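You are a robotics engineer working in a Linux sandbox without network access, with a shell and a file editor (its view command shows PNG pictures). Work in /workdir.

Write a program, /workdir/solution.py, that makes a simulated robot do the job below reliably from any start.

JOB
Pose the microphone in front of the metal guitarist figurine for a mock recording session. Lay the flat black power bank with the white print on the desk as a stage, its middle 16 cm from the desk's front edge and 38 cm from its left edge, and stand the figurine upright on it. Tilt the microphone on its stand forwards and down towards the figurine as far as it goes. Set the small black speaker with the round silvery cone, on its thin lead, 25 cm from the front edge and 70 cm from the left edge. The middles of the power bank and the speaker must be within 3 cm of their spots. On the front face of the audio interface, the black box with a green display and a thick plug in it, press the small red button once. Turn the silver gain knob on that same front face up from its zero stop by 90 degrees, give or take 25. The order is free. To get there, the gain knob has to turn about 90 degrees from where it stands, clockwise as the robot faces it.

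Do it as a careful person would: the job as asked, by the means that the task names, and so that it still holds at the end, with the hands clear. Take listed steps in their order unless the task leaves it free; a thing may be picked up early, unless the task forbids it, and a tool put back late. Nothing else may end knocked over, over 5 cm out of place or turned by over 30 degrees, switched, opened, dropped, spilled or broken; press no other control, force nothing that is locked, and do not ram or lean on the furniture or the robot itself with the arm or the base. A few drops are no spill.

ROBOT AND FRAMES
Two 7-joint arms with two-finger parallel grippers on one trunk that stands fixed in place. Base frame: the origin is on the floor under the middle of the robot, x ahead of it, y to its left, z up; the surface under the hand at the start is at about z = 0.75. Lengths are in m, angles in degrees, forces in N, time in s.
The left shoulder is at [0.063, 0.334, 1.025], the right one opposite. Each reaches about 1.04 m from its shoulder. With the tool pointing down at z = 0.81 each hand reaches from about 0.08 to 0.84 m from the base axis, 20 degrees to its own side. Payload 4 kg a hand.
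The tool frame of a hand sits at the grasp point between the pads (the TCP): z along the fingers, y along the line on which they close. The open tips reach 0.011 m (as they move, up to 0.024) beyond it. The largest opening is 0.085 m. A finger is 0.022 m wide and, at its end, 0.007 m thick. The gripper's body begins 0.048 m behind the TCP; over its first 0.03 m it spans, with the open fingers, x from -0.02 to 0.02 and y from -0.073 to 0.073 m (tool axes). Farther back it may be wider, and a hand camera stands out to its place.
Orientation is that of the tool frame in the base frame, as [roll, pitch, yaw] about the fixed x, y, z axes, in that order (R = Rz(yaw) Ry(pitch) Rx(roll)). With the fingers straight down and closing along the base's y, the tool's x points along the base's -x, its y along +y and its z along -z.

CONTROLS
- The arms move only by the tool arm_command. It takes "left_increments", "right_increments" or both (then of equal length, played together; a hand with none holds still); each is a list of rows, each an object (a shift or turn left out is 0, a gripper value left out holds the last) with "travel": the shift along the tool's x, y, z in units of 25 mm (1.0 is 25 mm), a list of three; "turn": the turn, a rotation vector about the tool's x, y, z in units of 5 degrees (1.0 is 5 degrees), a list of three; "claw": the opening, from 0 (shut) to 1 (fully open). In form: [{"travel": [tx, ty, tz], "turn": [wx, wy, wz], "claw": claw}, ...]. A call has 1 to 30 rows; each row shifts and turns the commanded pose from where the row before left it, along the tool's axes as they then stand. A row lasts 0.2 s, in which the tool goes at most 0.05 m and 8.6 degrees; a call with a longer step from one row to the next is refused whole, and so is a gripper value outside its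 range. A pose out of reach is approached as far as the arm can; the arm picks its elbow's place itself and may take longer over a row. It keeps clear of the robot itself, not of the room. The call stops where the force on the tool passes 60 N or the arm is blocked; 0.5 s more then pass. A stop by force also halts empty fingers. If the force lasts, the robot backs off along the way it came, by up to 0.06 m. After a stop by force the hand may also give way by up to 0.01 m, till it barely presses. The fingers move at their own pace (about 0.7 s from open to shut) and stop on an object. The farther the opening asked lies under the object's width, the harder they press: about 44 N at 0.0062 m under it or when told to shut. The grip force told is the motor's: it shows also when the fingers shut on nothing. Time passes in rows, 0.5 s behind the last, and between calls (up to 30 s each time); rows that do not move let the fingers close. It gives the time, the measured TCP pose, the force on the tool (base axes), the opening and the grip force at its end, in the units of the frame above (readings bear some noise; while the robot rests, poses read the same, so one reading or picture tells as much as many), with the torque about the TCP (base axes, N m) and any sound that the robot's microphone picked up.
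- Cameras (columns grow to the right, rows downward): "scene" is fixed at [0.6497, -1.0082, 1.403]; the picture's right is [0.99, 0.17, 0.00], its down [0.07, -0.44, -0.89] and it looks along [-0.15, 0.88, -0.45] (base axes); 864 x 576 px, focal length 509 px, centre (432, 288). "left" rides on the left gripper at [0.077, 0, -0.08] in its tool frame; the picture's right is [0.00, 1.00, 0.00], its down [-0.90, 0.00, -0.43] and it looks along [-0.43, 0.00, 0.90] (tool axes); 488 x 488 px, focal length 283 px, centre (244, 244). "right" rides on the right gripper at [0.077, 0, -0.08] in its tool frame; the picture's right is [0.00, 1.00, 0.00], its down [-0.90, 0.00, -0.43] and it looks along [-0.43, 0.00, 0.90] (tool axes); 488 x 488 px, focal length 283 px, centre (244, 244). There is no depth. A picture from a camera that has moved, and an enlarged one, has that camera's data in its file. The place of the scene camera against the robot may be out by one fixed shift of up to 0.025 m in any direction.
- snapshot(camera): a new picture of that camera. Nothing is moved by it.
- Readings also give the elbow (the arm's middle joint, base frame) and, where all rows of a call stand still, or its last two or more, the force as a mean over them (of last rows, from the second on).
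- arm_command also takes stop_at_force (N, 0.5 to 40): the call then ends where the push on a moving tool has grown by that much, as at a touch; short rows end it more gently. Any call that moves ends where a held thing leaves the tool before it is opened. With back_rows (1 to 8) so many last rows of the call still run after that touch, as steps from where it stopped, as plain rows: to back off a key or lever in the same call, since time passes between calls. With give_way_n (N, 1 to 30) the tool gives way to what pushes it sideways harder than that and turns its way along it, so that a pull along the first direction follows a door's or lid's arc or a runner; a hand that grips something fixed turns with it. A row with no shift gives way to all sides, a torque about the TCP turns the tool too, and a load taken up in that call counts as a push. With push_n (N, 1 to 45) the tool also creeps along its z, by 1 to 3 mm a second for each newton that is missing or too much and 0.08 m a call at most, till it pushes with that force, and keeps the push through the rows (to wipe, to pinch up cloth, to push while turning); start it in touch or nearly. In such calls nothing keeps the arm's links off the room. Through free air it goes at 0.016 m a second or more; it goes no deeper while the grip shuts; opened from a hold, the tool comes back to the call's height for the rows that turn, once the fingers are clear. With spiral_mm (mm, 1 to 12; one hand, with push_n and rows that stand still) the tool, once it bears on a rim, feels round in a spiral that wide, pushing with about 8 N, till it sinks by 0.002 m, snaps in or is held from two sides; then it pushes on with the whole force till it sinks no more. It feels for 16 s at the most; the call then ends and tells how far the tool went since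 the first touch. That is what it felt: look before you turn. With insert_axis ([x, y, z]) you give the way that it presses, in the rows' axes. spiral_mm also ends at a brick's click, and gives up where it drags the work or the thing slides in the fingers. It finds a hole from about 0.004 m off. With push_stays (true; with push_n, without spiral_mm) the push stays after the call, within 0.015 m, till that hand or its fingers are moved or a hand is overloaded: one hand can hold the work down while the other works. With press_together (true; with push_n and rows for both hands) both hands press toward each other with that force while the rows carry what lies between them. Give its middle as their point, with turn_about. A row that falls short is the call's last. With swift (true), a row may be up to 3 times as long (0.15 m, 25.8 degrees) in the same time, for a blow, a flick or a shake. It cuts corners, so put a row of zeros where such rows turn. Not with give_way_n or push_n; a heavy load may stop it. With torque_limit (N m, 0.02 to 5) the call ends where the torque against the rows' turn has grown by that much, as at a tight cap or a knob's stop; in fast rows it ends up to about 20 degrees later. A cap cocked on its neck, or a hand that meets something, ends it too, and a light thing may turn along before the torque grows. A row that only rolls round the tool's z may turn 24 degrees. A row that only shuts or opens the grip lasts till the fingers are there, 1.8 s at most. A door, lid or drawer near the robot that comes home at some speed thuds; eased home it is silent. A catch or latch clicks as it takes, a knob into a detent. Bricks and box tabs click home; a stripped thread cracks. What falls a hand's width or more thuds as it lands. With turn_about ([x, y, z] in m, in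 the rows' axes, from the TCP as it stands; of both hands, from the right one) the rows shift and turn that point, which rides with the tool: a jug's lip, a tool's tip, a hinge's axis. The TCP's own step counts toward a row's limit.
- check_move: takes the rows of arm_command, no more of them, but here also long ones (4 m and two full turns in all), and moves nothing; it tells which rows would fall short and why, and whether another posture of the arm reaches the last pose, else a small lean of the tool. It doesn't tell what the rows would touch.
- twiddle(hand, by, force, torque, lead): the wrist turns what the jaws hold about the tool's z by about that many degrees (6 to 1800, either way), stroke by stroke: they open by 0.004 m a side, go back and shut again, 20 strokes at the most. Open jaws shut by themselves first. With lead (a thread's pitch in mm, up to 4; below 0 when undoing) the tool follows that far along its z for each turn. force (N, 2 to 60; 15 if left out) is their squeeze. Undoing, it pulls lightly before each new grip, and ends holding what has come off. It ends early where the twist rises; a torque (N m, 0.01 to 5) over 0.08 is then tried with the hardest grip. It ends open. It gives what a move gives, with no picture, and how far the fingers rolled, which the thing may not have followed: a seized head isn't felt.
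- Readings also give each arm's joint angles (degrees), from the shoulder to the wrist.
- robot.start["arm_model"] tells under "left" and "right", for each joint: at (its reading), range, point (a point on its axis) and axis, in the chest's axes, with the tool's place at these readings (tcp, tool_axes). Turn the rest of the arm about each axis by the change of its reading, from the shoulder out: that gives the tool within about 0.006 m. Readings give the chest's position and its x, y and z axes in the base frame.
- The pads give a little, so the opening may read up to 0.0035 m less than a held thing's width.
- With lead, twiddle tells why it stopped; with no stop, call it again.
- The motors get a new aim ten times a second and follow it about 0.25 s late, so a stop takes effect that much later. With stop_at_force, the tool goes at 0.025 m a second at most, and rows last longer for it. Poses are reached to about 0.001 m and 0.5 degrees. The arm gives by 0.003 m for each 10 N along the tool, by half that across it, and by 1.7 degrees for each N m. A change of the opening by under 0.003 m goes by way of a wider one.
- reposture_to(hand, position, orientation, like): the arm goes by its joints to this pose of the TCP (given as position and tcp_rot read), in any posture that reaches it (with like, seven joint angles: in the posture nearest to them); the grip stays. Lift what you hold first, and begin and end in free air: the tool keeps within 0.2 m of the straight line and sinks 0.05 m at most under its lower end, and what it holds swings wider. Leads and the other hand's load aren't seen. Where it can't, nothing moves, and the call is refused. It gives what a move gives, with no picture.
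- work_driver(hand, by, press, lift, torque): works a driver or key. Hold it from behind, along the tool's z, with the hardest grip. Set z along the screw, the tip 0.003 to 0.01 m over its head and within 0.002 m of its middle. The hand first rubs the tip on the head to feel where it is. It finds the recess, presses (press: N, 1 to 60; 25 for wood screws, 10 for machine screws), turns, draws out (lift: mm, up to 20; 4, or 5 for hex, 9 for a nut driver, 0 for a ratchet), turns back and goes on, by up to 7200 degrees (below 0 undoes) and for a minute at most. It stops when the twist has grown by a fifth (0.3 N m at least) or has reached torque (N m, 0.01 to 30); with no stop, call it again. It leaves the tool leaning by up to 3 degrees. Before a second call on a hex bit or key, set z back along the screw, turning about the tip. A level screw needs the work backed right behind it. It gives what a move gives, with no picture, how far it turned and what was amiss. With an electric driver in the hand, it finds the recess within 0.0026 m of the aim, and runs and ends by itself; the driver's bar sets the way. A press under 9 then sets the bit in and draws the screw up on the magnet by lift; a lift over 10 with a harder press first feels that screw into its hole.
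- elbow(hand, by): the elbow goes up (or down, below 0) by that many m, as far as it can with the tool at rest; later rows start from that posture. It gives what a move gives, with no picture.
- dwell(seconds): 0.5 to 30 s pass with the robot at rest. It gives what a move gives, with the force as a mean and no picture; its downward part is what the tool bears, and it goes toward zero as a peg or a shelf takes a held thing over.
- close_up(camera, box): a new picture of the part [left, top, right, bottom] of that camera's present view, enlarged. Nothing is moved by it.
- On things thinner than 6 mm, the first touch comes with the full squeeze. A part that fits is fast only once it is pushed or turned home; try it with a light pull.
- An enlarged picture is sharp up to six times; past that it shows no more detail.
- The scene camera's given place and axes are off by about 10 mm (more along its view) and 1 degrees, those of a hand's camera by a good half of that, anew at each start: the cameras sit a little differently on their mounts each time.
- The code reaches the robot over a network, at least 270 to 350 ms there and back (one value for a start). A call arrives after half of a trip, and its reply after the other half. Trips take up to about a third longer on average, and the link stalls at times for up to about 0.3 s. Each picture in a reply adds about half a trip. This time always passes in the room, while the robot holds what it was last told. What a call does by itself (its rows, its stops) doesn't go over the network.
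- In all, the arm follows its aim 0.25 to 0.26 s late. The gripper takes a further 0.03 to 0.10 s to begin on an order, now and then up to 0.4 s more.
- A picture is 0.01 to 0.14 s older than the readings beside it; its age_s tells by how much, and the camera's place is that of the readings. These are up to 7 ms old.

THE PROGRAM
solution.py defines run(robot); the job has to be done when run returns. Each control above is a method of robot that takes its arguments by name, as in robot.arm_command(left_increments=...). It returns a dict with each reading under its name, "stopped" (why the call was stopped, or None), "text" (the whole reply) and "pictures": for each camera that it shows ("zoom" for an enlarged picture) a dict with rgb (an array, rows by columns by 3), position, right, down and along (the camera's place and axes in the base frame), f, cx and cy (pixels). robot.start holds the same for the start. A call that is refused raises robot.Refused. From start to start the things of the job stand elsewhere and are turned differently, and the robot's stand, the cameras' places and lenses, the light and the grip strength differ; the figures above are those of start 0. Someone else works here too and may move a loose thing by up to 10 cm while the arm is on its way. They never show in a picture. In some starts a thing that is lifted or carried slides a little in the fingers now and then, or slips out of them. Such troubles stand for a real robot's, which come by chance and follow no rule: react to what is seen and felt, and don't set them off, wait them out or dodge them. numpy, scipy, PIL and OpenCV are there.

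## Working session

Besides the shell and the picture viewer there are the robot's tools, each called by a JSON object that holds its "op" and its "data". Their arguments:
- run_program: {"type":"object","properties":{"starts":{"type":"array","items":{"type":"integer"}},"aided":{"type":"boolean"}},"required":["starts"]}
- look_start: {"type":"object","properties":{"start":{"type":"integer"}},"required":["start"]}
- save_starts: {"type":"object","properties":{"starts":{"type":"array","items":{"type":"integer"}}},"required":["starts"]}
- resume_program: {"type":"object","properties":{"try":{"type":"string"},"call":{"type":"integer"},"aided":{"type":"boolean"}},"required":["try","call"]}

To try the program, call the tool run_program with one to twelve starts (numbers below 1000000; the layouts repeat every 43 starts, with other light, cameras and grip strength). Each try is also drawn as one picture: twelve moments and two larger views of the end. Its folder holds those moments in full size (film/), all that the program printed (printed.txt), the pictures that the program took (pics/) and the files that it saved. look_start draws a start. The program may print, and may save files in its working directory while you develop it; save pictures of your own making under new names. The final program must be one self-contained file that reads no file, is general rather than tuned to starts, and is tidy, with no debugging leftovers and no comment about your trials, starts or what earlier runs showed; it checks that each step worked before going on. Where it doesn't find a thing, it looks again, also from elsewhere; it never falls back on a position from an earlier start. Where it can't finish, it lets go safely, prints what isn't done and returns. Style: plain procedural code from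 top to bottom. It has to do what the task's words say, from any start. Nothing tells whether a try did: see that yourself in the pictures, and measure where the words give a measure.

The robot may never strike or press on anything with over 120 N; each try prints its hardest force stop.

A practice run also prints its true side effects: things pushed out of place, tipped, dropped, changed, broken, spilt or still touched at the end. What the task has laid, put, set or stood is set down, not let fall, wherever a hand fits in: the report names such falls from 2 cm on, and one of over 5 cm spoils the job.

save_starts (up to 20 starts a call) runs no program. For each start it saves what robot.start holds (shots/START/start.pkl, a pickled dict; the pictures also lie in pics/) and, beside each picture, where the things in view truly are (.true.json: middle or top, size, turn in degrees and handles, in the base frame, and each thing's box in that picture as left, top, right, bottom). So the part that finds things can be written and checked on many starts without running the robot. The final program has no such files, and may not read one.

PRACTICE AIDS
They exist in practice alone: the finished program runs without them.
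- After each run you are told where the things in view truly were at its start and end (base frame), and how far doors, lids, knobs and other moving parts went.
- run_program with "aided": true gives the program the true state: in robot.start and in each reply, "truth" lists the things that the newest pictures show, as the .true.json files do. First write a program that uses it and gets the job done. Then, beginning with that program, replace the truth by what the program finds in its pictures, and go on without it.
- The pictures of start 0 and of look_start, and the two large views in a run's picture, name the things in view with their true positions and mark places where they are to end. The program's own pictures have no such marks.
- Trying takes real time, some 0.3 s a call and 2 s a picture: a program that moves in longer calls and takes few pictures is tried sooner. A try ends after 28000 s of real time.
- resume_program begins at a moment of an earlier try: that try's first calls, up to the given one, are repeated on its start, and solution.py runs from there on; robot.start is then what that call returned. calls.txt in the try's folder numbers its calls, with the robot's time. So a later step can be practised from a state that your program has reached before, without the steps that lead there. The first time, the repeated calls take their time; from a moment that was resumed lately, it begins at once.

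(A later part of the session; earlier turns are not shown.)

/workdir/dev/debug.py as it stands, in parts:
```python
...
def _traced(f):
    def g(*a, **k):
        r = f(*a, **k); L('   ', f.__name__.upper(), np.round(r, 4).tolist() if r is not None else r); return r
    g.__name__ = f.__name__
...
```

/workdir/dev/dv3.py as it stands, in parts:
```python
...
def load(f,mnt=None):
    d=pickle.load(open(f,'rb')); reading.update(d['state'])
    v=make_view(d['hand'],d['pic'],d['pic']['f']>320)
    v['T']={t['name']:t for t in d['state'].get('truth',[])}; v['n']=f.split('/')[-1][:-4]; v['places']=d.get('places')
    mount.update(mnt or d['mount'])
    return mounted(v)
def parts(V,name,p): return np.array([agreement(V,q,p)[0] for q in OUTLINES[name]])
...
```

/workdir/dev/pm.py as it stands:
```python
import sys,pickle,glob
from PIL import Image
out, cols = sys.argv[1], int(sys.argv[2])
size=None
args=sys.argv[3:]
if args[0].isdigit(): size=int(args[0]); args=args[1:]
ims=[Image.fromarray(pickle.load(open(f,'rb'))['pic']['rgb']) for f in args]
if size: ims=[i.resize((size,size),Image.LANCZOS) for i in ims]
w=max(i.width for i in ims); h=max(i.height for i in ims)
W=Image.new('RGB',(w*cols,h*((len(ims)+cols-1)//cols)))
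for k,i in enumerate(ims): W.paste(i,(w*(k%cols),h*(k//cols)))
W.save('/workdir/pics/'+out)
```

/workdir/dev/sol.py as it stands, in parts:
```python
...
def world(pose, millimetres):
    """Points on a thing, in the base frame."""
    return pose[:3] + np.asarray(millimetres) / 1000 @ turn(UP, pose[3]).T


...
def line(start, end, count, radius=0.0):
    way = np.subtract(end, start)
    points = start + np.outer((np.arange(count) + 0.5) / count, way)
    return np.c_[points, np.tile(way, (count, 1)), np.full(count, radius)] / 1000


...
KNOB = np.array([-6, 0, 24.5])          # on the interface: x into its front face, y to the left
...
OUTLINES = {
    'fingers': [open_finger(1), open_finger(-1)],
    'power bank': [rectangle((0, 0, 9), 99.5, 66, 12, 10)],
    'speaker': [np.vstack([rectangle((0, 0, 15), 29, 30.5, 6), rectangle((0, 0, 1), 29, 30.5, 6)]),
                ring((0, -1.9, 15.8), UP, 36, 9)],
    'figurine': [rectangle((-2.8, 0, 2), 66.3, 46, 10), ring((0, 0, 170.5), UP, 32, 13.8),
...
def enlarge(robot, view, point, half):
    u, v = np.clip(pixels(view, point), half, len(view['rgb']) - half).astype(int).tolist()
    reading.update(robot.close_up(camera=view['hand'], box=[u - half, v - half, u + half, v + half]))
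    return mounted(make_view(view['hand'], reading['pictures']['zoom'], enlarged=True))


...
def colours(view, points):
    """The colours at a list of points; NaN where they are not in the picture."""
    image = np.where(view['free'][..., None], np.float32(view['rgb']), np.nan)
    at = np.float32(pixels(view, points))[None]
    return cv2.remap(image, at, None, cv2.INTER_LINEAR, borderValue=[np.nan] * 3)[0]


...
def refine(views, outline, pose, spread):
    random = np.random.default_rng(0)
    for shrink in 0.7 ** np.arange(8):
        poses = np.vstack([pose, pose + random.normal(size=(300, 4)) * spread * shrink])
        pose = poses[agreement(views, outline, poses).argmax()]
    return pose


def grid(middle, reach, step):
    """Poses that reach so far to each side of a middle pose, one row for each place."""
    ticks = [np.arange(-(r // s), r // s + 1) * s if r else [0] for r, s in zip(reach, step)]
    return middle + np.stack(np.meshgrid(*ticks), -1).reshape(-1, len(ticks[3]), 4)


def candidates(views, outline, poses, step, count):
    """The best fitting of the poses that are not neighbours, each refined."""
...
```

```bash
cd /workdir && cat dev/dv3.py && ls runs/015_start6 && cut -c1-260 runs/015_start6/log.txt | tail -90
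```

```text
import pickle,glob,sys,time,re
sys.path.insert(0,'/workdir/dev')
import sol
from sol import *
from dv import crop,sheet,truth
np.set_printoptions(suppress=True,linewidth=220,precision=3)
KEY={'p':'power bank','g':'figurine','s':'speaker'}
def load(f,mnt=None):
    d=pickle.load(open(f,'rb')); reading.update(d['state'])
    v=make_view(d['hand'],d['pic'],d['pic']['f']>320)
    v['T']={t['name']:t for t in d['state'].get('truth',[])}; v['n']=f.split('/')[-1][:-4]; v['places']=d.get('places')
    mount.update(mnt or d['mount'])
    return mounted(v)
def parts(V,name,p): return np.array([agreement(V,q,p)[0] for q in OUTLINES[name]])
def surveys(run):
    F=sorted(glob.glob(run+'/*survey-lookout_views.pkl')); out=[]; i=0
    n=[int(f.split('/')[-1][:3]) for f in F]
    H=[pickle.load(open(f,'rb'))['hand'][0] for f in F]
    while i+3<len(F):
        if H[i:i+4]==list('llrr'): out.append(F[i:i+4]); i+=4
        else: i+=1
    return out
def alltruth(V):
    T={}; [T.update(v['T']) for v in V]; return {'T':T}
000_startleft.pkl
000_startright.pkl
002_get_bearings.pkl
004_get_bearings.pkl
006_get_bearings-lookout_views.pkl
008_get_bearings-lookout_views.pkl
010_get_bearings-lookout_views.pkl
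012_get_bearings-lookout_views.pkl
014_survey-lookout_views.pkl
016_survey-lookout_views.pkl
018_survey-lookout_views.pkl
020_survey-lookout_views.pkl
023_pick-check_place.pkl
025_pick-check_place.pkl
042_survey-lookout_views.pkl
044_survey-lookout_views.pkl
046_survey-lookout_views.pkl
048_survey-lookout_views.pkl
050_survey-lookout_views.pkl
052_survey-lookout_views.pkl
054_survey-lookout_views.pkl
056_survey-lookout_views.pkl
059_pick-check_place.pkl
061_pick-check_place.pkl
077_survey-lookout_views.pkl
079_survey-lookout_views.pkl
081_survey-lookout_views.pkl
083_survey-lookout_views.pkl
085_survey-lookout_views.pkl
087_survey-lookout_views.pkl
089_survey-lookout_views.pkl
091_survey-lookout_views.pkl
094_pick-check_place.pkl
096_pick-check_place.pkl
103_bring-check_place.pkl
113_survey-lookout_views.pkl
115_survey-lookout_views.pkl
117_survey-lookout_views.pkl
119_survey-lookout_views.pkl
122_pick-check_place.pkl
124_pick-check_place.pkl
142_survey-lookout_views.pkl
144_survey-lookout_views.pkl
146_survey-lookout_views.pkl
148_survey-lookout_views.pkl
150_turn_gain_up-locate_interface.pkl
152_turn_gain_up-look_at_panel.pkl
153_look_at_panel-enlarge.pkl
154_look_at_panel-enlarge.pkl
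176_turn_gain_up-look_at_panel.pkl
177_look_at_panel-enlarge.pkl
183_turn_gain_up-locate_interface.pkl
185_turn_gain_up-look_at_panel.pkl
186_look_at_panel-enlarge.pkl
192_turn_gain_up-locate_interface.pkl
194_turn_gain_up-look_at_panel.pkl
195_look_at_panel-enlarge.pkl
201_turn_gain_up-locate_interface.pkl
203_turn_gain_up-look_at_panel.pkl
204_look_at_panel-enlarge.pkl
205_look_at_panel-enlarge.pkl
211_press_button-locate_interface.pkl
213_press_button-look_at_panel.pkl
214_look_at_panel-enlarge.pkl
220_press_button-locate_interface.pkl
222_press_button-look_at_panel.pkl
223_look_at_panel-enlarge.pkl
229_press_button-locate_interface.pkl
231_press_button-look_at_panel.pkl
232_look_at_panel-enlarge.pkl
238_press_button-locate_interface.pkl
240_press_button-look_at_panel.pkl
241_look_at_panel-enlarge.pkl
247_tilt_microphone-locate_microphone.pkl
249_tilt_microphone-locate_microphone.pkl
251_tilt_microphone-locate_microphone.pkl
253_tilt_microphone-head_tilt.pkl
288_tilt_microphone-head_tilt.pkl
292_survey-lookout_views.pkl
294_survey-lookout_views.pkl
296_survey-lookout_views.pkl
298_survey-lookout_views.pkl
calls.txt
film
film.png
log.txt
pics
printed.txt
solution.py
220 PIC 220_press_button-locate_interface.pkl
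   FIND interface 1 ([0.897, -0.1018, 0.75, 9.083], [0.65, 0.58, 0.41]) 0.5s
221 466 press_button/look_at_panel r [0.7806, -0.1178, 0.8668] F [0.6, -0.4, 0.5] w 0.0851 q [16, 49, -5, 78, 29, 19, -34] e [0.37, -0.25, 1.3]   
222 PIC 222_press_button-look_at_panel.pkl
223 PIC 223_look_at_panel-enlarge.pkl
   FIND interface 1 None 0.1s
224 469 press_button/leave_panel r [0.757, -0.1226, 0.8982] F [0.3, 0.3, -0.2] w 0.0851 q [16, 44, -6, 82, 29, 20, -33] e [0.34, -0.26, 1.33]   
225 471 press_button/leave_panel r [0.6923, -0.1338, 1.0392] F [-0.1, -0.2, -1.8] w 0.0851 q [12, 27, -12, 85, 23, 34, -27] e [0.25, -0.3, 1.4]   
226 473 leave_panel/go_to_lookout r [0.559, -0.4009, 1.1214] F [-0.1, 0.1, 0.7] w 0.0851 q [-22, 16, -17, 76, 3, 74, 6] e [0.17, -0.38, 1.43]   
227 474 leave_panel/claw r [0.5591, -0.4008, 1.1213] F [0.5, 0.0, 0.4] w 0.0851 q [-21, 16, -17, 76, 3, 74, 5] e [0.17, -0.38, 1.43]   
228 477 press_button/locate_interface r [0.6407, -0.159, 1.0501] F [0.5, 0.6, 0.0] w 0.0851 q [14, 22, -13, 89, 28, 41, -41] e [0.21, -0.3, 1.42]   
229 PIC 229_press_button-locate_interface.pkl
   FIND interface 1 ([0.8975, -0.1031, 0.75, 9.6944], [0.64, 0.61, 0.43]) 0.5s
230 481 press_button/look_at_panel r [0.7806, -0.1198, 0.8672] F [0.5, -0.8, -0.1] w 0.0851 q [13, 49, -10, 78, 37, 20, -38] e [0.37, -0.27, 1.3]   
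231 PIC 231_press_button-look_at_panel.pkl
232 PIC 232_look_at_panel-enlarge.pkl
   FIND interface 1 None 0.1s
233 484 press_button/leave_panel r [0.7587, -0.1243, 0.899] F [-1.1, -0.2, 0.5] w 0.0851 q [12, 44, -11, 82, 36, 21, -38] e [0.35, -0.27, 1.33]   
234 486 press_button/leave_panel r [0.6934, -0.1339, 1.0383] F [0.7, 0.3, -0.8] w 0.0851 q [7, 28, -21, 85, 30, 35, -32] e [0.25, -0.31, 1.4]   
235 488 leave_panel/go_to_lookout r [0.5616, -0.4042, 1.1202] F [0.6, 0.8, -0.3] w 0.0851 q [-29, 18, -28, 76, 7, 73, 3] e [0.16, -0.4, 1.43]   
236 489 leave_panel/claw r [0.5619, -0.4038, 1.1199] F [0.2, 0.8, -0.2] w 0.0851 q [-29, 18, -27, 76, 7, 73, 3] e [0.16, -0.39, 1.43]   
237 492 press_button/locate_interface r [0.6409, -0.1561, 1.0492] F [-0.1, -0.3, -0.2] w 0.0851 q [9, 22, -20, 90, 33, 42, -45] e [0.22, -0.31, 1.42]   
238 PIC 238_press_button-locate_interface.pkl
   FIND interface 1 ([0.8965, -0.1026, 0.75, 9.3076], [0.67, 0.59, 0.42]) 0.5s
239 496 press_button/look_at_panel r [0.7806, -0.1195, 0.8694] F [-0.3, 0.0, 0.0] w 0.0851 q [10, 50, -15, 78, 44, 22, -44] e [0.37, -0.28, 1.3]   
240 PIC 240_press_button-look_at_panel.pkl
241 PIC 241_look_at_panel-enlarge.pkl
   FIND interface 1 None 0.1s
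242 499 press_button/leave_panel r [0.7572, -0.1241, 0.8998] F [-0.8, 0.0, 0.1] w 0.0851 q [10, 44, -15, 82, 43, 22, -44] e [0.35, -0.29, 1.33]   
243 500 press_button/leave_panel r [0.6932, -0.1353, 1.0384] F [0.6, -0.2, -1.8] w 0.0851 q [3, 29, -27, 84, 36, 37, -36] e [0.26, -0.33, 1.39]   
244 503 leave_panel/go_to_lookout r [0.561, -0.3996, 1.1218] F [0.1, 0.2, -0.3] w 0.0851 q [-33, 19, -35, 76, 11, 74, 0] e [0.16, -0.41, 1.42]   
245 504 leave_panel/claw r [0.5611, -0.3994, 1.1217] F [-0.2, -0.3, 0.6] w 0.0851 q [-33, 19, -35, 75, 11, 74, 0] e [0.16, -0.41, 1.42]   
246 508 tilt_microphone/locate_microphone l [0.5602, -0.0152, 1.1821] F [0.2, -0.6, -0.2] w 0.0853 q [43, 18, -14, 81, 52, 59, 17] e [0.15, 0.25, 1.43]   
247 PIC 247_tilt_microphone-locate_microphone.pkl
   FIND microphone 1 None 0.6s
248 512 tilt_microphone/locate_microphone l [0.5601, 0.1411, 1.1815] F [0.0, 1.1, -0.1] w 0.0853 q [27, 2, -9, 100, 42, 42, 32] e [0.08, 0.33, 1.44]   
249 PIC 249_tilt_microphone-locate_microphone.pkl
   FIND microphone 2 ([0.8162, 0.1968, 0.75, 16.5668], [0.7, 0.59]) 1.1s
250 517 tilt_microphone/locate_microphone l [0.6944, 0.2685, 1.244] F [-0.6, -0.8, -0.4] w 0.0853 q [-1, 16, 2, 68, -20, 55, 28] e [0.18, 0.34, 1.43]   
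251 PIC 251_tilt_microphone-locate_microphone.pkl
   FIND microphone 3 ([0.8197, 0.1993, 0.75, 16.1824], [0.58, 0.46]) 0.3s
252 521 tilt_microphone/head_tilt l [0.6508, 0.149, 1.2045] F [-0.4, -0.3, 0.4] w 0.0853 q [39, 17, 7, 78, 43, 56, 25] e [0.16, 0.26, 1.43]   
253 PIC 253_tilt_microphone-head_tilt.pkl
    HEAD_TILT 21
254 523 tilt_microphone/push_head_down l [0.7284, 0.1719, 1.2236] F [-0.6, 0.3, 0.1] w 0.0853 q [26, 29, 3, 50, 26, 69, 47] e [0.25, 0.24, 1.39]   
255 525 tilt_microphone/push_head_down l [0.7872, 0.1894, 1.158] F [0.8, -0.5, -0.7] w 0.0853 q [22, 36, 3, 50, 26, 60, 48] e [0.29, 0.24, 1.36]   
256 527 tilt_microphone/push_head_down l [0.7728, 0.1847, 1.1531] F [1.0, 0.5, 0.3] w 0.0853 q [24, 33, 5, 58, 29, 54, 42] e [0.27, 0.24, 1.38]   
257 528 tilt_microphone/push_head_down l [0.7713, 0.1856, 1.1543] F [6.3, 1.0, 3.6] w 0.0853 q [25, 32, 5, 59, 29, 54, 42] e [0.27, 0.24, 1.38]   
258 529 tilt_microphone/push_head_down l [0.77, 0.1861, 1.1549] F [10.4, 2.3, 5.7] w 0.0853 q [25, 32, 5, 61, 30, 53, 41] e [0.26, 0.24, 1.38] p[0.421,0.183,0.76]-180/0 g[0.423,0.191,0.859]65/0 mi-19.9 ph-0.0 ga82.3 s[0.511,-0.135,0.758]146/0  
259 530 tilt_microphone/push_head_down l [0.7683, 0.1859, 1.1552] F [16.4, 2.4, 8.0] w 0.0854 q [26, 31, 6, 62, 31, 52, 40] e [0.26, 0.24, 1.38] p[0.421,0.183,0.76]-180/0 g[0.423,0.191,0.859]65/0 mi-19.3 ph-0.0 ga82.3 s[0.511,-0.135,0.758]146/0  
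260 531 tilt_microphone/push_head_down l [0.7655, 0.1851, 1.1541] F [15.9, 0.6, 8.6] w 0.0854 q [26, 30, 6, 64, 32, 50, 39] e [0.26, 0.24, 1.39] p[0.421,0.183,0.76]-180/0 g[0.423,0.191,0.859]65/0 mi-18.0 ph-0.0 ga82.3 s[0.511,-0.135,0.758]146/0  
261 532 tilt_microphone/push_head_down l [0.7619, 0.184, 1.1527] F [15.9, 1.2, 9.2] w 0.0854 q [28, 30, 7, 66, 33, 48, 37] e [0.25, 0.24, 1.39] p[0.421,0.183,0.76]-180/0 g[0.423,0.191,0.859]65/0 mi-16.0 ph-0.0 ga82.3 s[0.511,-0.135,0.758]146/0  
262 534 tilt_microphone/push_head_down l [0.758, 0.1824, 1.1509] F [15.4, 1.3, 10.9] w 0.0854 q [28, 29, 8, 68, 34, 48, 35] e [0.24, 0.23, 1.39] p[0.421,0.183,0.76]-180/0 g[0.423,0.191,0.859]65/0 mi-14.0 ph-0.0 ga82.3 s[0.511,-0.135,0.758]146/0  
263 535 tilt_microphone/push_head_down l [0.755, 0.1815, 1.1497] F [15.1, 1.7, 11.2] w 0.0854 q [29, 29, 8, 69, 35, 46, 34] e [0.24, 0.23, 1.39] p[0.421,0.183,0.76]-180/0 g[0.423,0.191,0.859]65/0 mi-12.5 ph-0.0 ga82.3 s[0.511,-0.135,0.758]146/0  
264 536 tilt_microphone/push_head_down l [0.7509, 0.1804, 1.1477] F [15.6, 1.2, 12.2] w 0.0854 q [30, 28, 9, 71, 37, 45, 32] e [0.23, 0.23, 1.4] p[0.421,0.183,0.76]-180/0 g[0.423,0.191,0.859]65/0 mi-10.4 ph-0.0 ga82.3 s[0.511,-0.135,0.758]146/0  
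265 537 tilt_microphone/push_head_down l [0.7479, 0.1794, 1.146] F [14.7, 2.0, 12.7] w 0.0854 q [31, 28, 10, 73, 38, 44, 30] e [0.23, 0.23, 1.4] p[0.421,0.183,0.76]-180/0 g[0.423,0.191,0.859]65/0 mi-8.7 ph-0.0 ga82.3 s[0.511,-0.135,0.758]146/0  
266 538 tilt_microphone/push_head_down l [0.745, 0.1785, 1.1444] F [13.0, 1.9, 13.2] w 0.0854 q [32, 27, 11, 74, 40, 43, 28] e [0.23, 0.23, 1.4] p[0.421,0.183,0.76]-180/0 g[0.423,0.191,0.859]65/0 mi-7.2 ph-0.0 ga82.3 s[0.511,-0.135,0.758]146/0  
267 539 tilt_microphone/push_head_down l [0.742, 0.1772, 1.1423] F [12.7, 1.7, 14.7] w 0.0854 q [34, 27, 12, 76, 41, 42, 26] e [0.23, 0.23, 1.4] p[0.421,0.183,0.76]-180/0 g[0.423,0.191,0.859]65/0 mi-5.4 ph-0.0 ga82.3 s[0.511,-0.135,0.758]146/0  
268 540 tilt_microphone/push_head_down l [0.7394, 0.1764, 1.1401] F [11.9, 1.6, 14.1] w 0.0854 q [34, 26, 13, 78, 43, 40, 24] e [0.22, 0.22, 1.4] p[0.421,0.183,0.76]-180/0 g[0.423,0.191,0.859]65/0 mi-3.8 ph-0.0 ga82.3 s[0.511,-0.135,0.758]146/0  
269 541 tilt_microphone/push_head_down l [0.7371, 0.1756, 1.1387] F [11.5, 2.0, 16.5] w 0.0854 q [35, 26, 14, 79, 44, 40, 22] e [0.22, 0.23, 1.4] p[0.421,0.183,0.76]-180/0 g[0.423,0.191,0.859]65/0 mi-2.6 ph-0.0 ga82.3 s[0.511,-0.135,0.758]146/0  
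270 542 tilt_microphone/push_head_down l [0.7343, 0.1749, 1.1363] F [11.3, 0.8, 19.4] w 0.0854 q [37, 26, 15, 81, 46, 38, 20] e [0.21, 0.22, 1.41] p[0.421,0.183,0.76]-180/0 g[0.423,0.191,0.859]65/0 mi-0.7 ph-0.0 ga82.3 s[0.511,-0.135,0.758]146/0  
271 544 tilt_microphone/push_head_down l [0.7319, 0.174, 1.1337] F [11.3, 0.1, 19.0] w 0.0854 q [38, 26, 16, 82, 48, 37, 17] e [0.21, 0.22, 1.4] p[0.421,0.183,0.76]-180/0 g[0.423,0.191,0.859]65/0 mi0.9 ph-0.0 ga82.3 s[0.511,-0.135,0.758]146/0  
272 545 tilt_microphone/push_head_down l [0.7297, 0.173, 1.1318] F [9.8, 1.9, 20.8] w 0.0854 q [40, 26, 18, 84, 50, 36, 14] e [0.21, 0.22, 1.4] p[0.421,0.183,0.76]-180/0 g[0.423,0.191,0.859]65/0 mi2.4 ph-0.0 ga82.3 s[0.511,-0.135,0.758]146/0  
273 546 tilt_microphone/push_head_down l [0.7251, 0.1722, 1.1284] F [8.4, 1.1, 21.8] w 0.0854 q [41, 26, 19, 86, 52, 35, 11] e [0.2, 0.21, 1.4] p[0.421,0.183,0.76]-180/0 g[0.423,0.191,0.859]65/0 mi5.2 ph-0.0 ga82.3 s[0.511,-0.135,0.758]146/0  
274 547 tilt_microphone/push_head_down l [0.7234, 0.171, 1.1265] F [7.8, 0.7, 23.1] w 0.0854 q [42, 25, 20, 87, 54, 34, 9] e [0.2, 0.21, 1.41] p[0.421,0.183,0.76]-180/0 g[0.423,0.191,0.859]65/0 mi6.4 ph-0.0 ga82.3 s[0.511,-0.135,0.758]146/0  
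275 548 tilt_microphone/push_head_down l [0.7204, 0.1701, 1.1234] F [4.7, 0.8, 24.8] w 0.0854 q [44, 25, 22, 89, 57, 33, 6] e [0.2, 0.21, 1.4] p[0.421,0.183,0.76]-180/0 g[0.423,0.191,0.859]65/0 mi8.5 ph-0.0 ga82.3 s[0.511,-0.135,0.758]146/0  
276 549 tilt_microphone/push_head_down l [0.7183, 0.1695, 1.121] F [3.0, 1.2, 26.0] w 0.0854 q [45, 26, 23, 90, 58, 32, 3] e [0.19, 0.21, 1.4] p[0.421,0.183,0.76]-180/0 g[0.423,0.191,0.859]65/0 mi10.1 ph-0.0 ga82.3 s[0.511,-0.135,0.758]146/0  
277 550 tilt_microphone/push_head_down l [0.7156, 0.1686, 1.1177] F [2.8, 1.7, 27.2] w 0.0854 q [47, 26, 24, 91, 61, 32, 0] e [0.19, 0.2, 1.4] p[0.421,0.183,0.76]-180/0 g[0.423,0.191,0.859]65/0 mi12.1 ph-0.0 ga82.3 s[0.511,-0.135,0.758]146/0  
278 551 tilt_microphone/push_head_down l [0.714, 0.1678, 1.1123] F [2.4, 2.2, 25.0] w 0.0854 q [48, 26, 26, 93, 64, 31, -4] e [0.19, 0.19, 1.4] p[0.421,0.183,0.76]-180/0 g[0.423,0.191,0.859]65/0 mi14.9 ph-0.0 ga82.3 s[0.511,-0.135,0.758]146/0  
279 552 tilt_microphone/push_head_down l [0.7127, 0.1676, 1.1057] F [2.7, 0.4, 22.2] w 0.0854 q [49, 26, 26, 93, 64, 30, -4] e [0.19, 0.19, 1.4] p[0.421,0.183,0.76]-180/0 g[0.423,0.191,0.859]65/0 mi18.0 ph-0.0 ga82.3 s[0.511,-0.135,0.758]146/0  
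280 553 tilt_microphone/push_head_down l [0.712, 0.1674, 1.1012] F [2.0, 0.8, 24.4] w 0.0854 q [50, 27, 28, 94, 66, 30, -7] e [0.19, 0.18, 1.4] p[0.421,0.183,0.76]-180/0 g[0.423,0.191,0.859]65/0 mi20.0 ph-0.0 ga82.3 s[0.511,-0.135,0.758]146/0  
281 554 tilt_microphone/push_head_down l [0.7109, 0.1669, 1.0968] F [2.7, 0.9, 22.6] w 0.0854 q [51, 28, 29, 95, 68, 29, -10] e [0.19, 0.18, 1.4] p[0.421,0.183,0.76]-180/0 g[0.423,0.191,0.859]65/0 mi22.1 ph-0.0 ga82.3 s[0.511,-0.135,0.758]146/0  
282 556 tilt_microphone/push_head_down l [0.7097, 0.1664, 1.0933] F [1.1, 0.9, 22.1] w 0.0854 q [52, 28, 30, 96, 70, 29, -12] e [0.19, 0.18, 1.39] p[0.421,0.183,0.76]-180/0 g[0.423,0.191,0.859]65/0 mi23.9 ph-0.0 ga82.3 s[0.511,-0.135,0.758]146/0  
283 556 tilt_microphone/push_head_down l [0.7096, 0.1665, 1.0906] F [4.8, -0.2, 26.3] w 0.0854 q [53, 28, 31, 97, 72, 28, -16] e [0.19, 0.17, 1.39] p[0.421,0.183,0.76]-180/0 g[0.423,0.191,0.859]65/0 mi25.0 ph-0.0 ga82.3 s[0.511,-0.135,0.758]146/0  
284 558 tilt_microphone/push_head_down l [0.7105, 0.1667, 1.09] F [8.6, 1.1, 31.6] w 0.0854 q [54, 29, 33, 98, 75, 27, -19] e [0.19, 0.17, 1.39]   
285 559 tilt_microphone/push_head_down l [0.7109, 0.1669, 1.0898] F [12.5, -0.4, 37.0] w 0.0854 q [56, 30, 36, 98, 76, 26, -21] e [0.18, 0.15, 1.39]   
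286 562 tilt_microphone/push_head_down l [0.6478, 0.1478, 1.1544] F [-0.1, 0.4, 0.6] w 0.0852 q [51, 18, 19, 91, 54, 45, 9] e [0.14, 0.23, 1.42]   
287 564 tilt_microphone/head_tilt l [0.6521, 0.1491, 1.2081] F [-0.3, 0.3, 0.4] w 0.0852 q [44, 17, 14, 77, 39, 55, 28] e [0.15, 0.25, 1.43]   
288 PIC 288_tilt_microphone-head_tilt.pkl
    HEAD_TILT 65
289 567 tilt_microphone/go_to_lookout l [0.4376, 0.0805, 1.1177] F [0.7, 0.1, -0.6] w 0.0852 q [44, 19, 16, 70, -5, 91, -29] e [0.16, 0.24, 1.42]   
290 570 tilt_microphone/go_to_lookout l [0.4788, 0.3203, 1.121] F [-0.1, 0.8, -0.4] w 0.0852 q [20, 14, 25, 77, -6, 90, 5] e [0.16, 0.3, 1.43]   
291 574 lookout_views/go_to_lookout l [0.4385, 0.082, 1.12] F [-0.3, 0.3, 0.0] w 0.0852 q [45, 19, 18, 70, -6, 91, -28] e [0.16, 0.24, 1.42]   
292 PIC 292_survey-lookout_views.pkl
293 577 lookout_views/go_to_lookout l [0.4813, 0.3174, 1.1199] F [0.8, 0.0, -0.5] w 0.0852 q [19, 15, 24, 76, -6, 90, 5] e [0.17, 0.3, 1.43]   
294 PIC 294_survey-lookout_views.pkl
295 581 lookout_views/go_to_lookout r [0.4419, -0.1196, 1.1204] F [0.3, 0.4, -0.3] w 0.0851 q [3, 21, -40, 72, 14, 92, -41] e [0.21, -0.33, 1.42]   
296 PIC 296_survey-lookout_views.pkl
297 585 lookout_views/go_to_lookout r [0.5599, -0.3969, 1.1166] F [-0.3, 0.4, 0.2] w 0.0851 q [-33, 18, -34, 77, 10, 73, 0] e [0.16, -0.41, 1.43]   
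298 PIC 298_survey-lookout_views.pkl
```

```bash
cd /workdir && sed -i 's/np.round(r, 4).tolist() if r is not None else r/np.round(np.float64(r), 4).tolist() if r is not None else r/' dev/debug.py && cat > dev/i7.py <<'E'
from dv3 import *
import glob
ims=[]
for f in sorted(glob.glob('/workdir/runs/015_*/*look_at_panel-enlarge.pkl')):
    v=load(f)
    if v['f']>1000: continue
    p0=v['places']['interface']
    c=candidates([v],np.vstack(OUTLINES['interface']),grid(p0,(0.024,0.024,0,12),(0.002,0.002,0,3)),(0.002,0.002,0,3),16)
    p=max(c,key=lambda p:parts([v],'interface',p).sum())
    col=colours(v, world(p, line((0, -12, 37), (0, 7, 37), 20)[:, :3] * 1000)).mean(0)
    T=v['T'].get('gain knob')
    print(f[14:36],v['rgb'].shape,round(v['f']),p,parts([v],'interface',p),col,col[1]/col[0], None if T is None else (world(p,KNOB)-T['centre'])*1000)
E
cd dev && python3 i7.py
```

```text
015_start0/146_look_at (488, 488, 3) 600 [ 0.898 -0.152  0.75   9.039] [0.694 0.723 0.394] [162.89  197.032 182.728] 1.2096025 [0.683 0.525 0.5  ]
015_start0/168_look_at (488, 488, 3) 600 [ 0.897 -0.151  0.75   8.399] [0.679 0.661 0.474] [177.171 198.758 188.224] 1.1218429 [0.204 0.231 0.5  ]
015_start0/177_look_at (488, 488, 3) 600 [ 0.898 -0.151  0.75   9.059] [0.661 0.748 0.433] [171.827 198.287 186.827] 1.1539936 [ 0.886 -0.229  0.5  ]
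015_start0/187_look_at (488, 488, 3) 600 [ 0.898 -0.151  0.75   8.73 ] [0.718 0.73  0.378] [163.876 194.338 181.388] 1.1858814 [ 0.674 -0.096  0.5  ]
015_start11/140_look_a (488, 488, 3) 600 [ 0.847 -0.102  0.75   8.9  ] [0.688 0.661 0.376] [ 94.859 117.332  95.194] 1.2369113 [ 0.032 -0.033  0.5  ]
015_start11/163_look_a (488, 488, 3) 600 [ 0.846 -0.103  0.75   8.93 ] [0.625 0.643 0.426] [112.807 142.383 114.937] 1.2621819 [0.557 0.453 0.5  ]
015_start11/173_look_a (488, 488, 3) 600 [ 0.847 -0.104  0.75   9.359] [0.688 0.631 0.484] [ 90.098 114.296  90.   ] 1.2685711 [ 0.794 -0.532  0.5  ]
015_start13/164_look_a (488, 488, 3) 600 [ 0.897 -0.052  0.75   8.96 ] [0.725 0.722 0.5  ] [ 90.346 120.262  97.024] 1.3311278 [0.347 0.016 0.5  ]
015_start13/187_look_a (488, 488, 3) 600 [ 0.897 -0.052  0.75   9.022] [0.574 0.707 0.406] [108.521 136.751 115.063] 1.260133 [1.21  0.197 0.5  ]
015_start13/197_look_a (488, 488, 3) 600 [ 0.898 -0.051  0.75   8.846] [0.649 0.719 0.4  ] [ 94.515 126.7   102.352] 1.3405197 [1.869 1.227 0.5  ]
015_start18/112_look_a (488, 488, 3) 600 [ 0.947 -0.151  0.75   8.971] [0.719 0.725 0.432] [112.475 134.439 121.392] 1.1952742 [0.413 0.926 0.5  ]
015_start18/135_look_a (488, 488, 3) 600 [ 0.947 -0.151  0.75   8.849] [0.667 0.625 0.413] [ 74.888 105.38   86.22 ] 1.4071581 [ 1.156 -0.12   0.5  ]
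015_start18/145_look_a (488, 488, 3) 600 [ 0.947 -0.151  0.75   9.007] [0.771 0.743 0.438] [ 73.588 112.244  86.611] 1.525305 [ 0.759 -0.311  0.5  ]
015_start6/153_look_at (488, 488, 3) 600 [ 0.897 -0.102  0.75   8.634] [0.677 0.584 0.439] [165.182 190.538 171.085] 1.1535 [0.215 0.44  0.5  ]
015_start6/177_look_at (488, 488, 3) 600 [ 0.897 -0.103  0.75   9.031] [0.668 0.738 0.409] [166.161 187.034 171.783] 1.125621 [ 0.606 -0.447  0.5  ]
015_start6/186_look_at (488, 488, 3) 600 [ 0.897 -0.102  0.75   8.96 ] [0.697 0.653 0.496] [160.492 183.342 166.339] 1.1423777 [1.131 0.02  0.5  ]
015_start6/195_look_at (488, 488, 3) 600 [ 0.897 -0.102  0.75   8.843] [0.701 0.619 0.474] [162.628 182.113 168.404] 1.1198101 [0.999 0.21  0.5  ]
015_start6/204_look_at (488, 488, 3) 600 [ 0.897 -0.102  0.75   9.224] [0.731 0.694 0.431] [156.824 184.885 163.86 ] 1.1789345 [ 1.116 -0.425  0.5  ]
015_start6/214_look_at (488, 488, 3) 600 [ 0.897 -0.102  0.75   8.839] [0.671 0.694 0.439] [183.01  200.082 188.306] 1.0932897 [0.996 0.379 0.5  ]
015_start6/223_look_at (488, 488, 3) 600 [ 0.897 -0.102  0.75   8.929] [0.679 0.716 0.408] [174.129 194.382 181.34 ] 1.1163127 [1.119 0.472 0.5  ]
015_start6/232_look_at (488, 488, 3) 600 [ 0.897 -0.102  0.75   8.845] [0.647 0.705 0.48 ] [178.967 201.545 186.952] 1.1261532 [1.066 0.048 0.5  ]
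015_start6/241_look_at (488, 488, 3) 600 [ 0.897 -0.102  0.75   9.245] [0.584 0.76  0.442] [178.996 204.224 188.686] 1.1409435 [ 1.493 -0.459  0.5  ]
```

```bash
cd /workdir && python3 dev/pm.py a.png 4 runs/015_start6/214_*.pkl runs/015_start6/211_*.pkl runs/015_start6/205_*.pkl runs/015_start6/154_*.pkl runs/015_start18/145*.pkl runs/015_start18/146*.pkl runs/015_start11/173*.pkl runs/015_start11/174*.pkl; ls pics/a.png; grep -h "POINTER" runs/015_*/log.txt
```

```text
pics/a.png
    POINTER_ANGLE 224
    POINTER_ANGLE 312
    POINTER_ANGLE 226
    POINTER_ANGLE 316
    POINTER_ANGLE 224
    POINTER_ANGLE 308
    POINTER_ANGLE 224
    POINTER_ANGLE 312
    POINTER_ANGLE 224
    POINTER_ANGLE 310
```

View /workdir/pics/a.png

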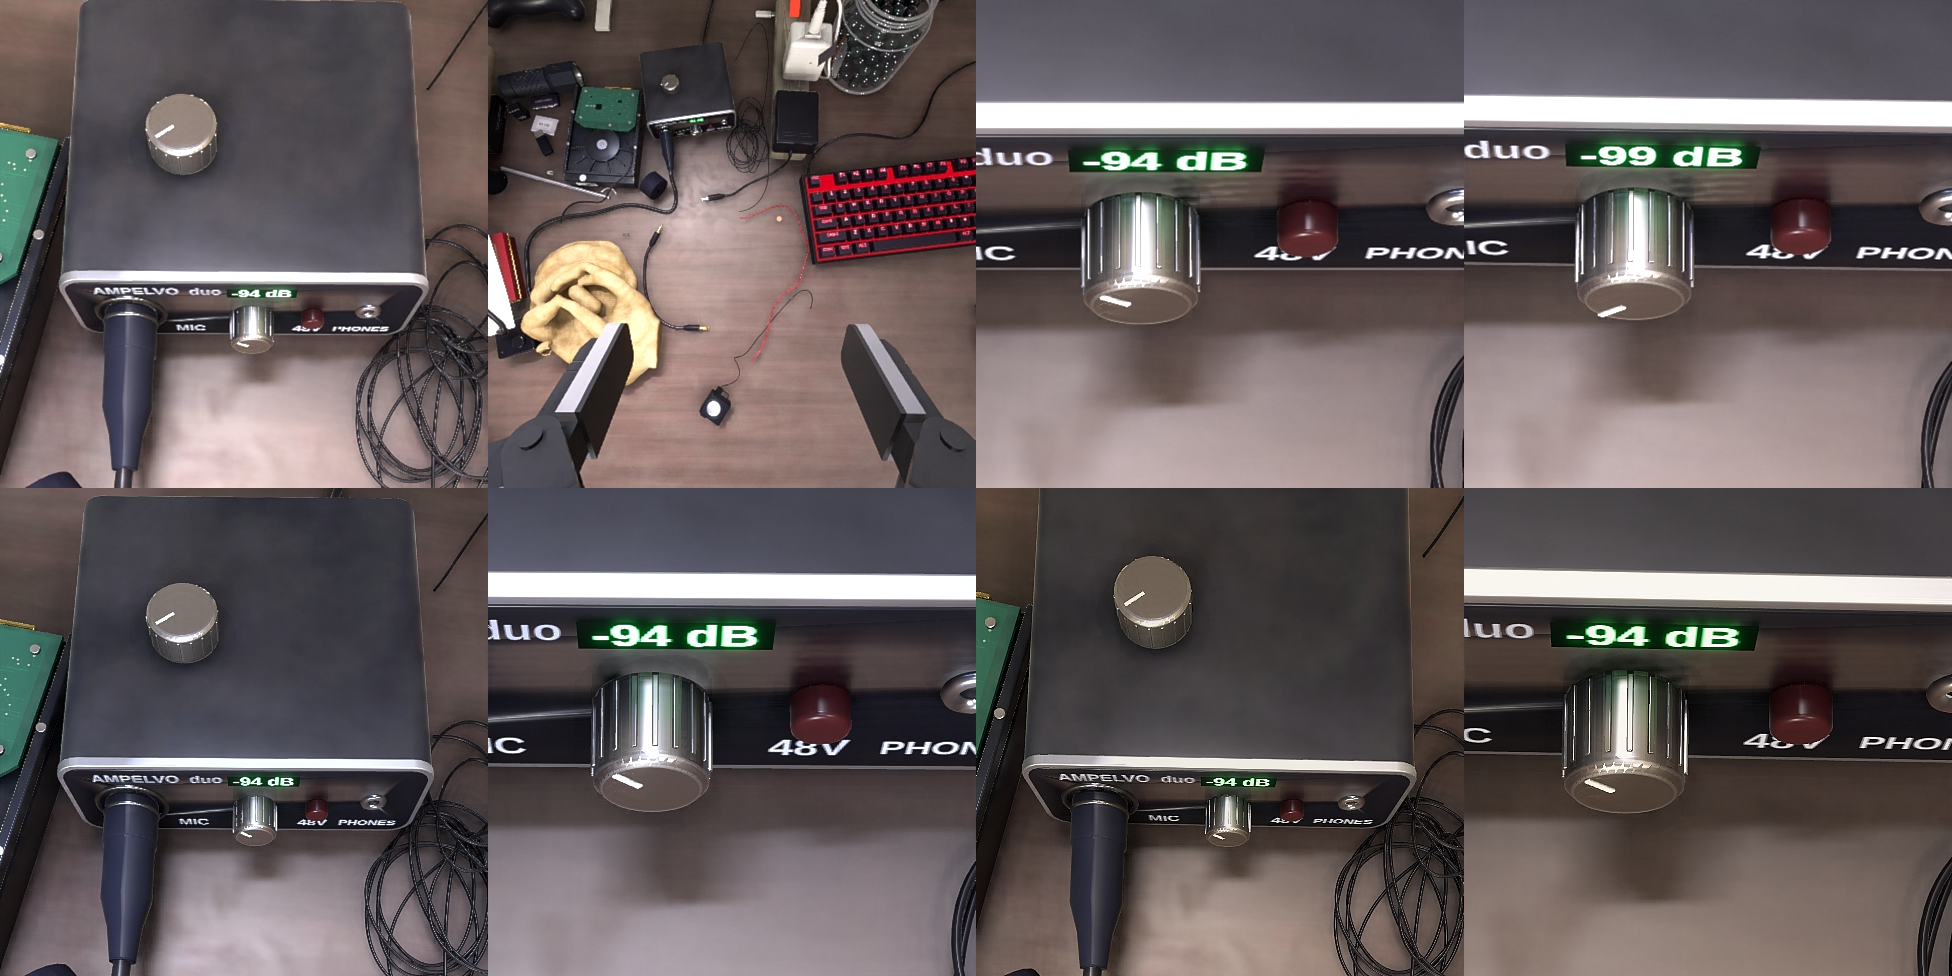

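```bash
cd /workdir && cat > dev/i8.py <<'E'
from dv3 import *
import glob
pts=np.array(list(itertools.product([0],range(-13,9),range(33,42))),float)
for f in sorted(glob.glob('/workdir/runs/01[45]_*/*.pkl')):
    if not ('locate_interface' in f or 'look_at_panel-enlarge' in f): continue
    v=load(f)
    if v['f']>1000: continue
    T=v['T'].get('gain knob')
    if T is None: continue
    p0=np.r_[T['centre'][0]+0.006,T['centre'][1]+0.001,0.75,9]
    p=refine([v],np.vstack(OUTLINES['interface']),p0,np.array([0.002,0.002,0,1]))
    c=colours(v,world(p,pts))
    g=(c[:,1]+10)/(c[:,0]+10)
    print(f[14:56],round(v['f']),parts([v],'interface',p),np.percentile(g,[50,75,90]),(g>1.25).mean().round(2))
E
cd dev && python3 i8.py
```

```text
014_start132/034_look_at_panel-enlarge.pkl 575 [0.769 0.594 0.56 ] [1.106 1.231 1.502] 0.22
014_start132/038_look_at_panel-enlarge.pkl 432 [0.641 0.456 0.384] [1.061 1.185 1.552] 0.22
014_start53/034_look_at_panel-enlarge.pkl 575 [0.8   0.777 0.552] [1.105 1.224 1.932] 0.23
014_start53/038_look_at_panel-enlarge.pkl 432 [0.716 0.574 0.492] [1.141 1.32  1.731] 0.3
014_start55/034_look_at_panel-enlarge.pkl 575 [0.777 0.755 0.506] [1.128 1.286 1.731] 0.28
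014_start55/038_look_at_panel-enlarge.pkl 432 [0.734 0.555 0.521] [1.159 1.336 1.82 ] 0.35
014_start56/034_look_at_panel-enlarge.pkl 575 [0.776 0.755 0.548] [1.085 1.156 1.334] 0.15
014_start56/038_look_at_panel-enlarge.pkl 432 [0.666 0.603 0.468] [1.101 1.179 1.446] 0.18
014_start57/034_look_at_panel-enlarge.pkl 575 [0.765 0.766 0.535] [1.084 1.173 1.509] 0.21
014_start57/038_look_at_panel-enlarge.pkl 432 [0.677 0.478 0.459] [1.094 1.237 1.689] 0.24
014_start59/034_look_at_panel-enlarge.pkl 575 [0.737 0.679 0.508] [1.078 1.287 1.721] 0.28
014_start59/038_look_at_panel-enlarge.pkl 432 [0.633 0.427 0.315] [1.082 1.307 2.086] 0.28
014_start60/034_look_at_panel-enlarge.pkl 575 [0.772 0.774 0.502] [1.082 1.214 1.572] 0.23
014_start60/038_look_at_panel-enlarge.pkl 432 [0.681 0.545 0.475] [1.082 1.213 1.638] 0.22
014_start62/034_look_at_panel-enlarge.pkl 575 [0.717 0.719 0.558] [1.154 1.342 1.987] 0.33
014_start62/038_look_at_panel-enlarge.pkl 432 [0.712 0.568 0.393] [1.128 1.331 2.317] 0.34
014_start86/034_look_at_panel-enlarge.pkl 575 [0.778 0.752 0.525] [1.122 1.259 1.562] 0.26
014_start86/038_look_at_panel-enlarge.pkl 432 [0.771 0.707 0.36 ] [1.104 1.27  1.914] 0.27
014_start92/042_look_at_panel-enlarge.pkl 575 [0.787 0.785 0.534] [1.097 1.195 1.665] 0.21
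014_start92/046_look_at_panel-enlarge.pkl 432 [0.663 0.647 0.469] [1.094 1.224 1.55 ] 0.22
015_start0/143_turn_gain_up-locate_interfa 283 [0.647 0.58  0.385] [1.662 1.796 1.985] 0.99
015_start0/146_look_at_panel-enlarge.pkl 600 [0.69  0.725 0.397] [1.158 1.31  1.624] 0.31
015_start0/168_look_at_panel-enlarge.pkl 600 [0.684 0.656 0.472] [1.132 1.249 1.586] 0.25
015_start0/174_turn_gain_up-locate_interfa 283 [0.584 0.634 0.449] [1.63  1.781 1.996] 0.98
015_start0/177_look_at_panel-enlarge.pkl 600 [0.678 0.733 0.429] [1.126 1.314 1.871] 0.3
015_start0/184_press_button-locate_interfa 283 [0.649 0.622 0.417] [1.626 1.792 1.988] 0.98
015_start0/187_look_at_panel-enlarge.pkl 600 [0.715 0.728 0.38 ] [1.157 1.378 1.724] 0.33
015_start11/137_turn_gain_up-locate_interf 283 [0.69  0.661 0.413] [1.555 1.781 2.198] 0.87
015_start11/140_look_at_panel-enlarge.pkl 600 [0.683 0.661 0.379] [1.117 1.438 2.635] 0.34
015_start11/163_look_at_panel-enlarge.pkl 600 [0.62  0.653 0.423] [1.163 1.662 2.328] 0.37
015_start11/170_press_button-locate_interf 283 [0.656 0.649 0.484] [1.55  1.742 2.022] 0.9
015_start11/173_look_at_panel-enlarge.pkl 600 [0.698 0.625 0.482] [1.138 1.524 2.468] 0.34
015_start13/161_turn_gain_up-locate_interf 283 [0.627 0.611 0.434] [1.564 1.748 2.039] 0.95
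015_start13/164_look_at_panel-enlarge.pkl 600 [0.724 0.723 0.498] [1.178 1.376 2.177] 0.33
015_start13/187_look_at_panel-enlarge.pkl 600 [0.581 0.712 0.397] [1.154 1.421 2.233] 0.33
015_start13/194_press_button-locate_interf 283 [0.634 0.667 0.427] [1.534 1.757 2.059] 0.94
015_start13/197_look_at_panel-enlarge.pkl 600 [0.646 0.721 0.399] [1.158 1.449 2.136] 0.37
015_start18/109_turn_gain_up-locate_interf 283 [0.649 0.66  0.451] [1.66  1.869 2.2  ] 0.95
015_start18/112_look_at_panel-enlarge.pkl 600 [0.708 0.734 0.434] [1.115 1.31  2.312] 0.3
015_start18/135_look_at_panel-enlarge.pkl 600 [0.668 0.627 0.41 ] [1.129 1.523 2.737] 0.35
015_start18/142_press_button-locate_interf 283 [0.655 0.668 0.448] [1.668 1.964 2.405] 0.96
015_start18/145_look_at_panel-enlarge.pkl 600 [0.757 0.751 0.443] [1.15  1.464 2.558] 0.37
015_start6/150_turn_gain_up-locate_interfa 283 [0.659 0.62  0.352] [1.469 1.591 1.726] 0.93
015_start6/153_look_at_panel-enlarge.pkl 600 [0.676 0.579 0.443] [1.073 1.208 1.488] 0.22
015_start6/177_look_at_panel-enlarge.pkl 600 [0.672 0.729 0.415] [1.082 1.257 1.613] 0.26
015_start6/183_turn_gain_up-locate_interfa 283 [0.624 0.607 0.452] [1.587 1.743 1.903] 0.97
015_start6/186_look_at_panel-enlarge.pkl 600 [0.686 0.666 0.492] [1.098 1.28  1.616] 0.29
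015_start6/192_turn_gain_up-locate_interfa 283 [0.634 0.64  0.434] [1.564 1.713 1.885] 0.98
015_start6/195_look_at_panel-enlarge.pkl 600 [0.694 0.619 0.478] [1.07  1.238 1.56 ] 0.24
015_start6/201_turn_gain_up-locate_interfa 283 [0.612 0.601 0.409] [1.619 1.737 1.894] 0.98
015_start6/204_look_at_panel-enlarge.pkl 600 [0.739 0.692 0.428] [1.099 1.26  1.61 ] 0.26
015_start6/211_press_button-locate_interfa 283 [0.661 0.628 0.367] [1.543 1.643 1.813] 0.98
015_start6/214_look_at_panel-enlarge.pkl 600 [0.673 0.697 0.434] [1.083 1.21  1.479] 0.21
015_start6/220_press_button-locate_interfa 283 [0.649 0.58  0.409] [1.59  1.715 1.941] 0.98
015_start6/223_look_at_panel-enlarge.pkl 600 [0.672 0.648 0.462] [1.104 1.22  1.51 ] 0.23
015_start6/229_press_button-locate_interfa 283 [0.646 0.603 0.432] [1.571 1.723 1.884] 0.98
015_start6/232_look_at_panel-enlarge.pkl 600 [0.644 0.708 0.478] [1.112 1.278 1.574] 0.27
015_start6/238_press_button-locate_interfa 283 [0.666 0.593 0.424] [1.565 1.653 1.753] 0.96
015_start6/241_look_at_panel-enlarge.pkl 600 [0.594 0.745 0.444] [1.109 1.305 1.674] 0.3
```

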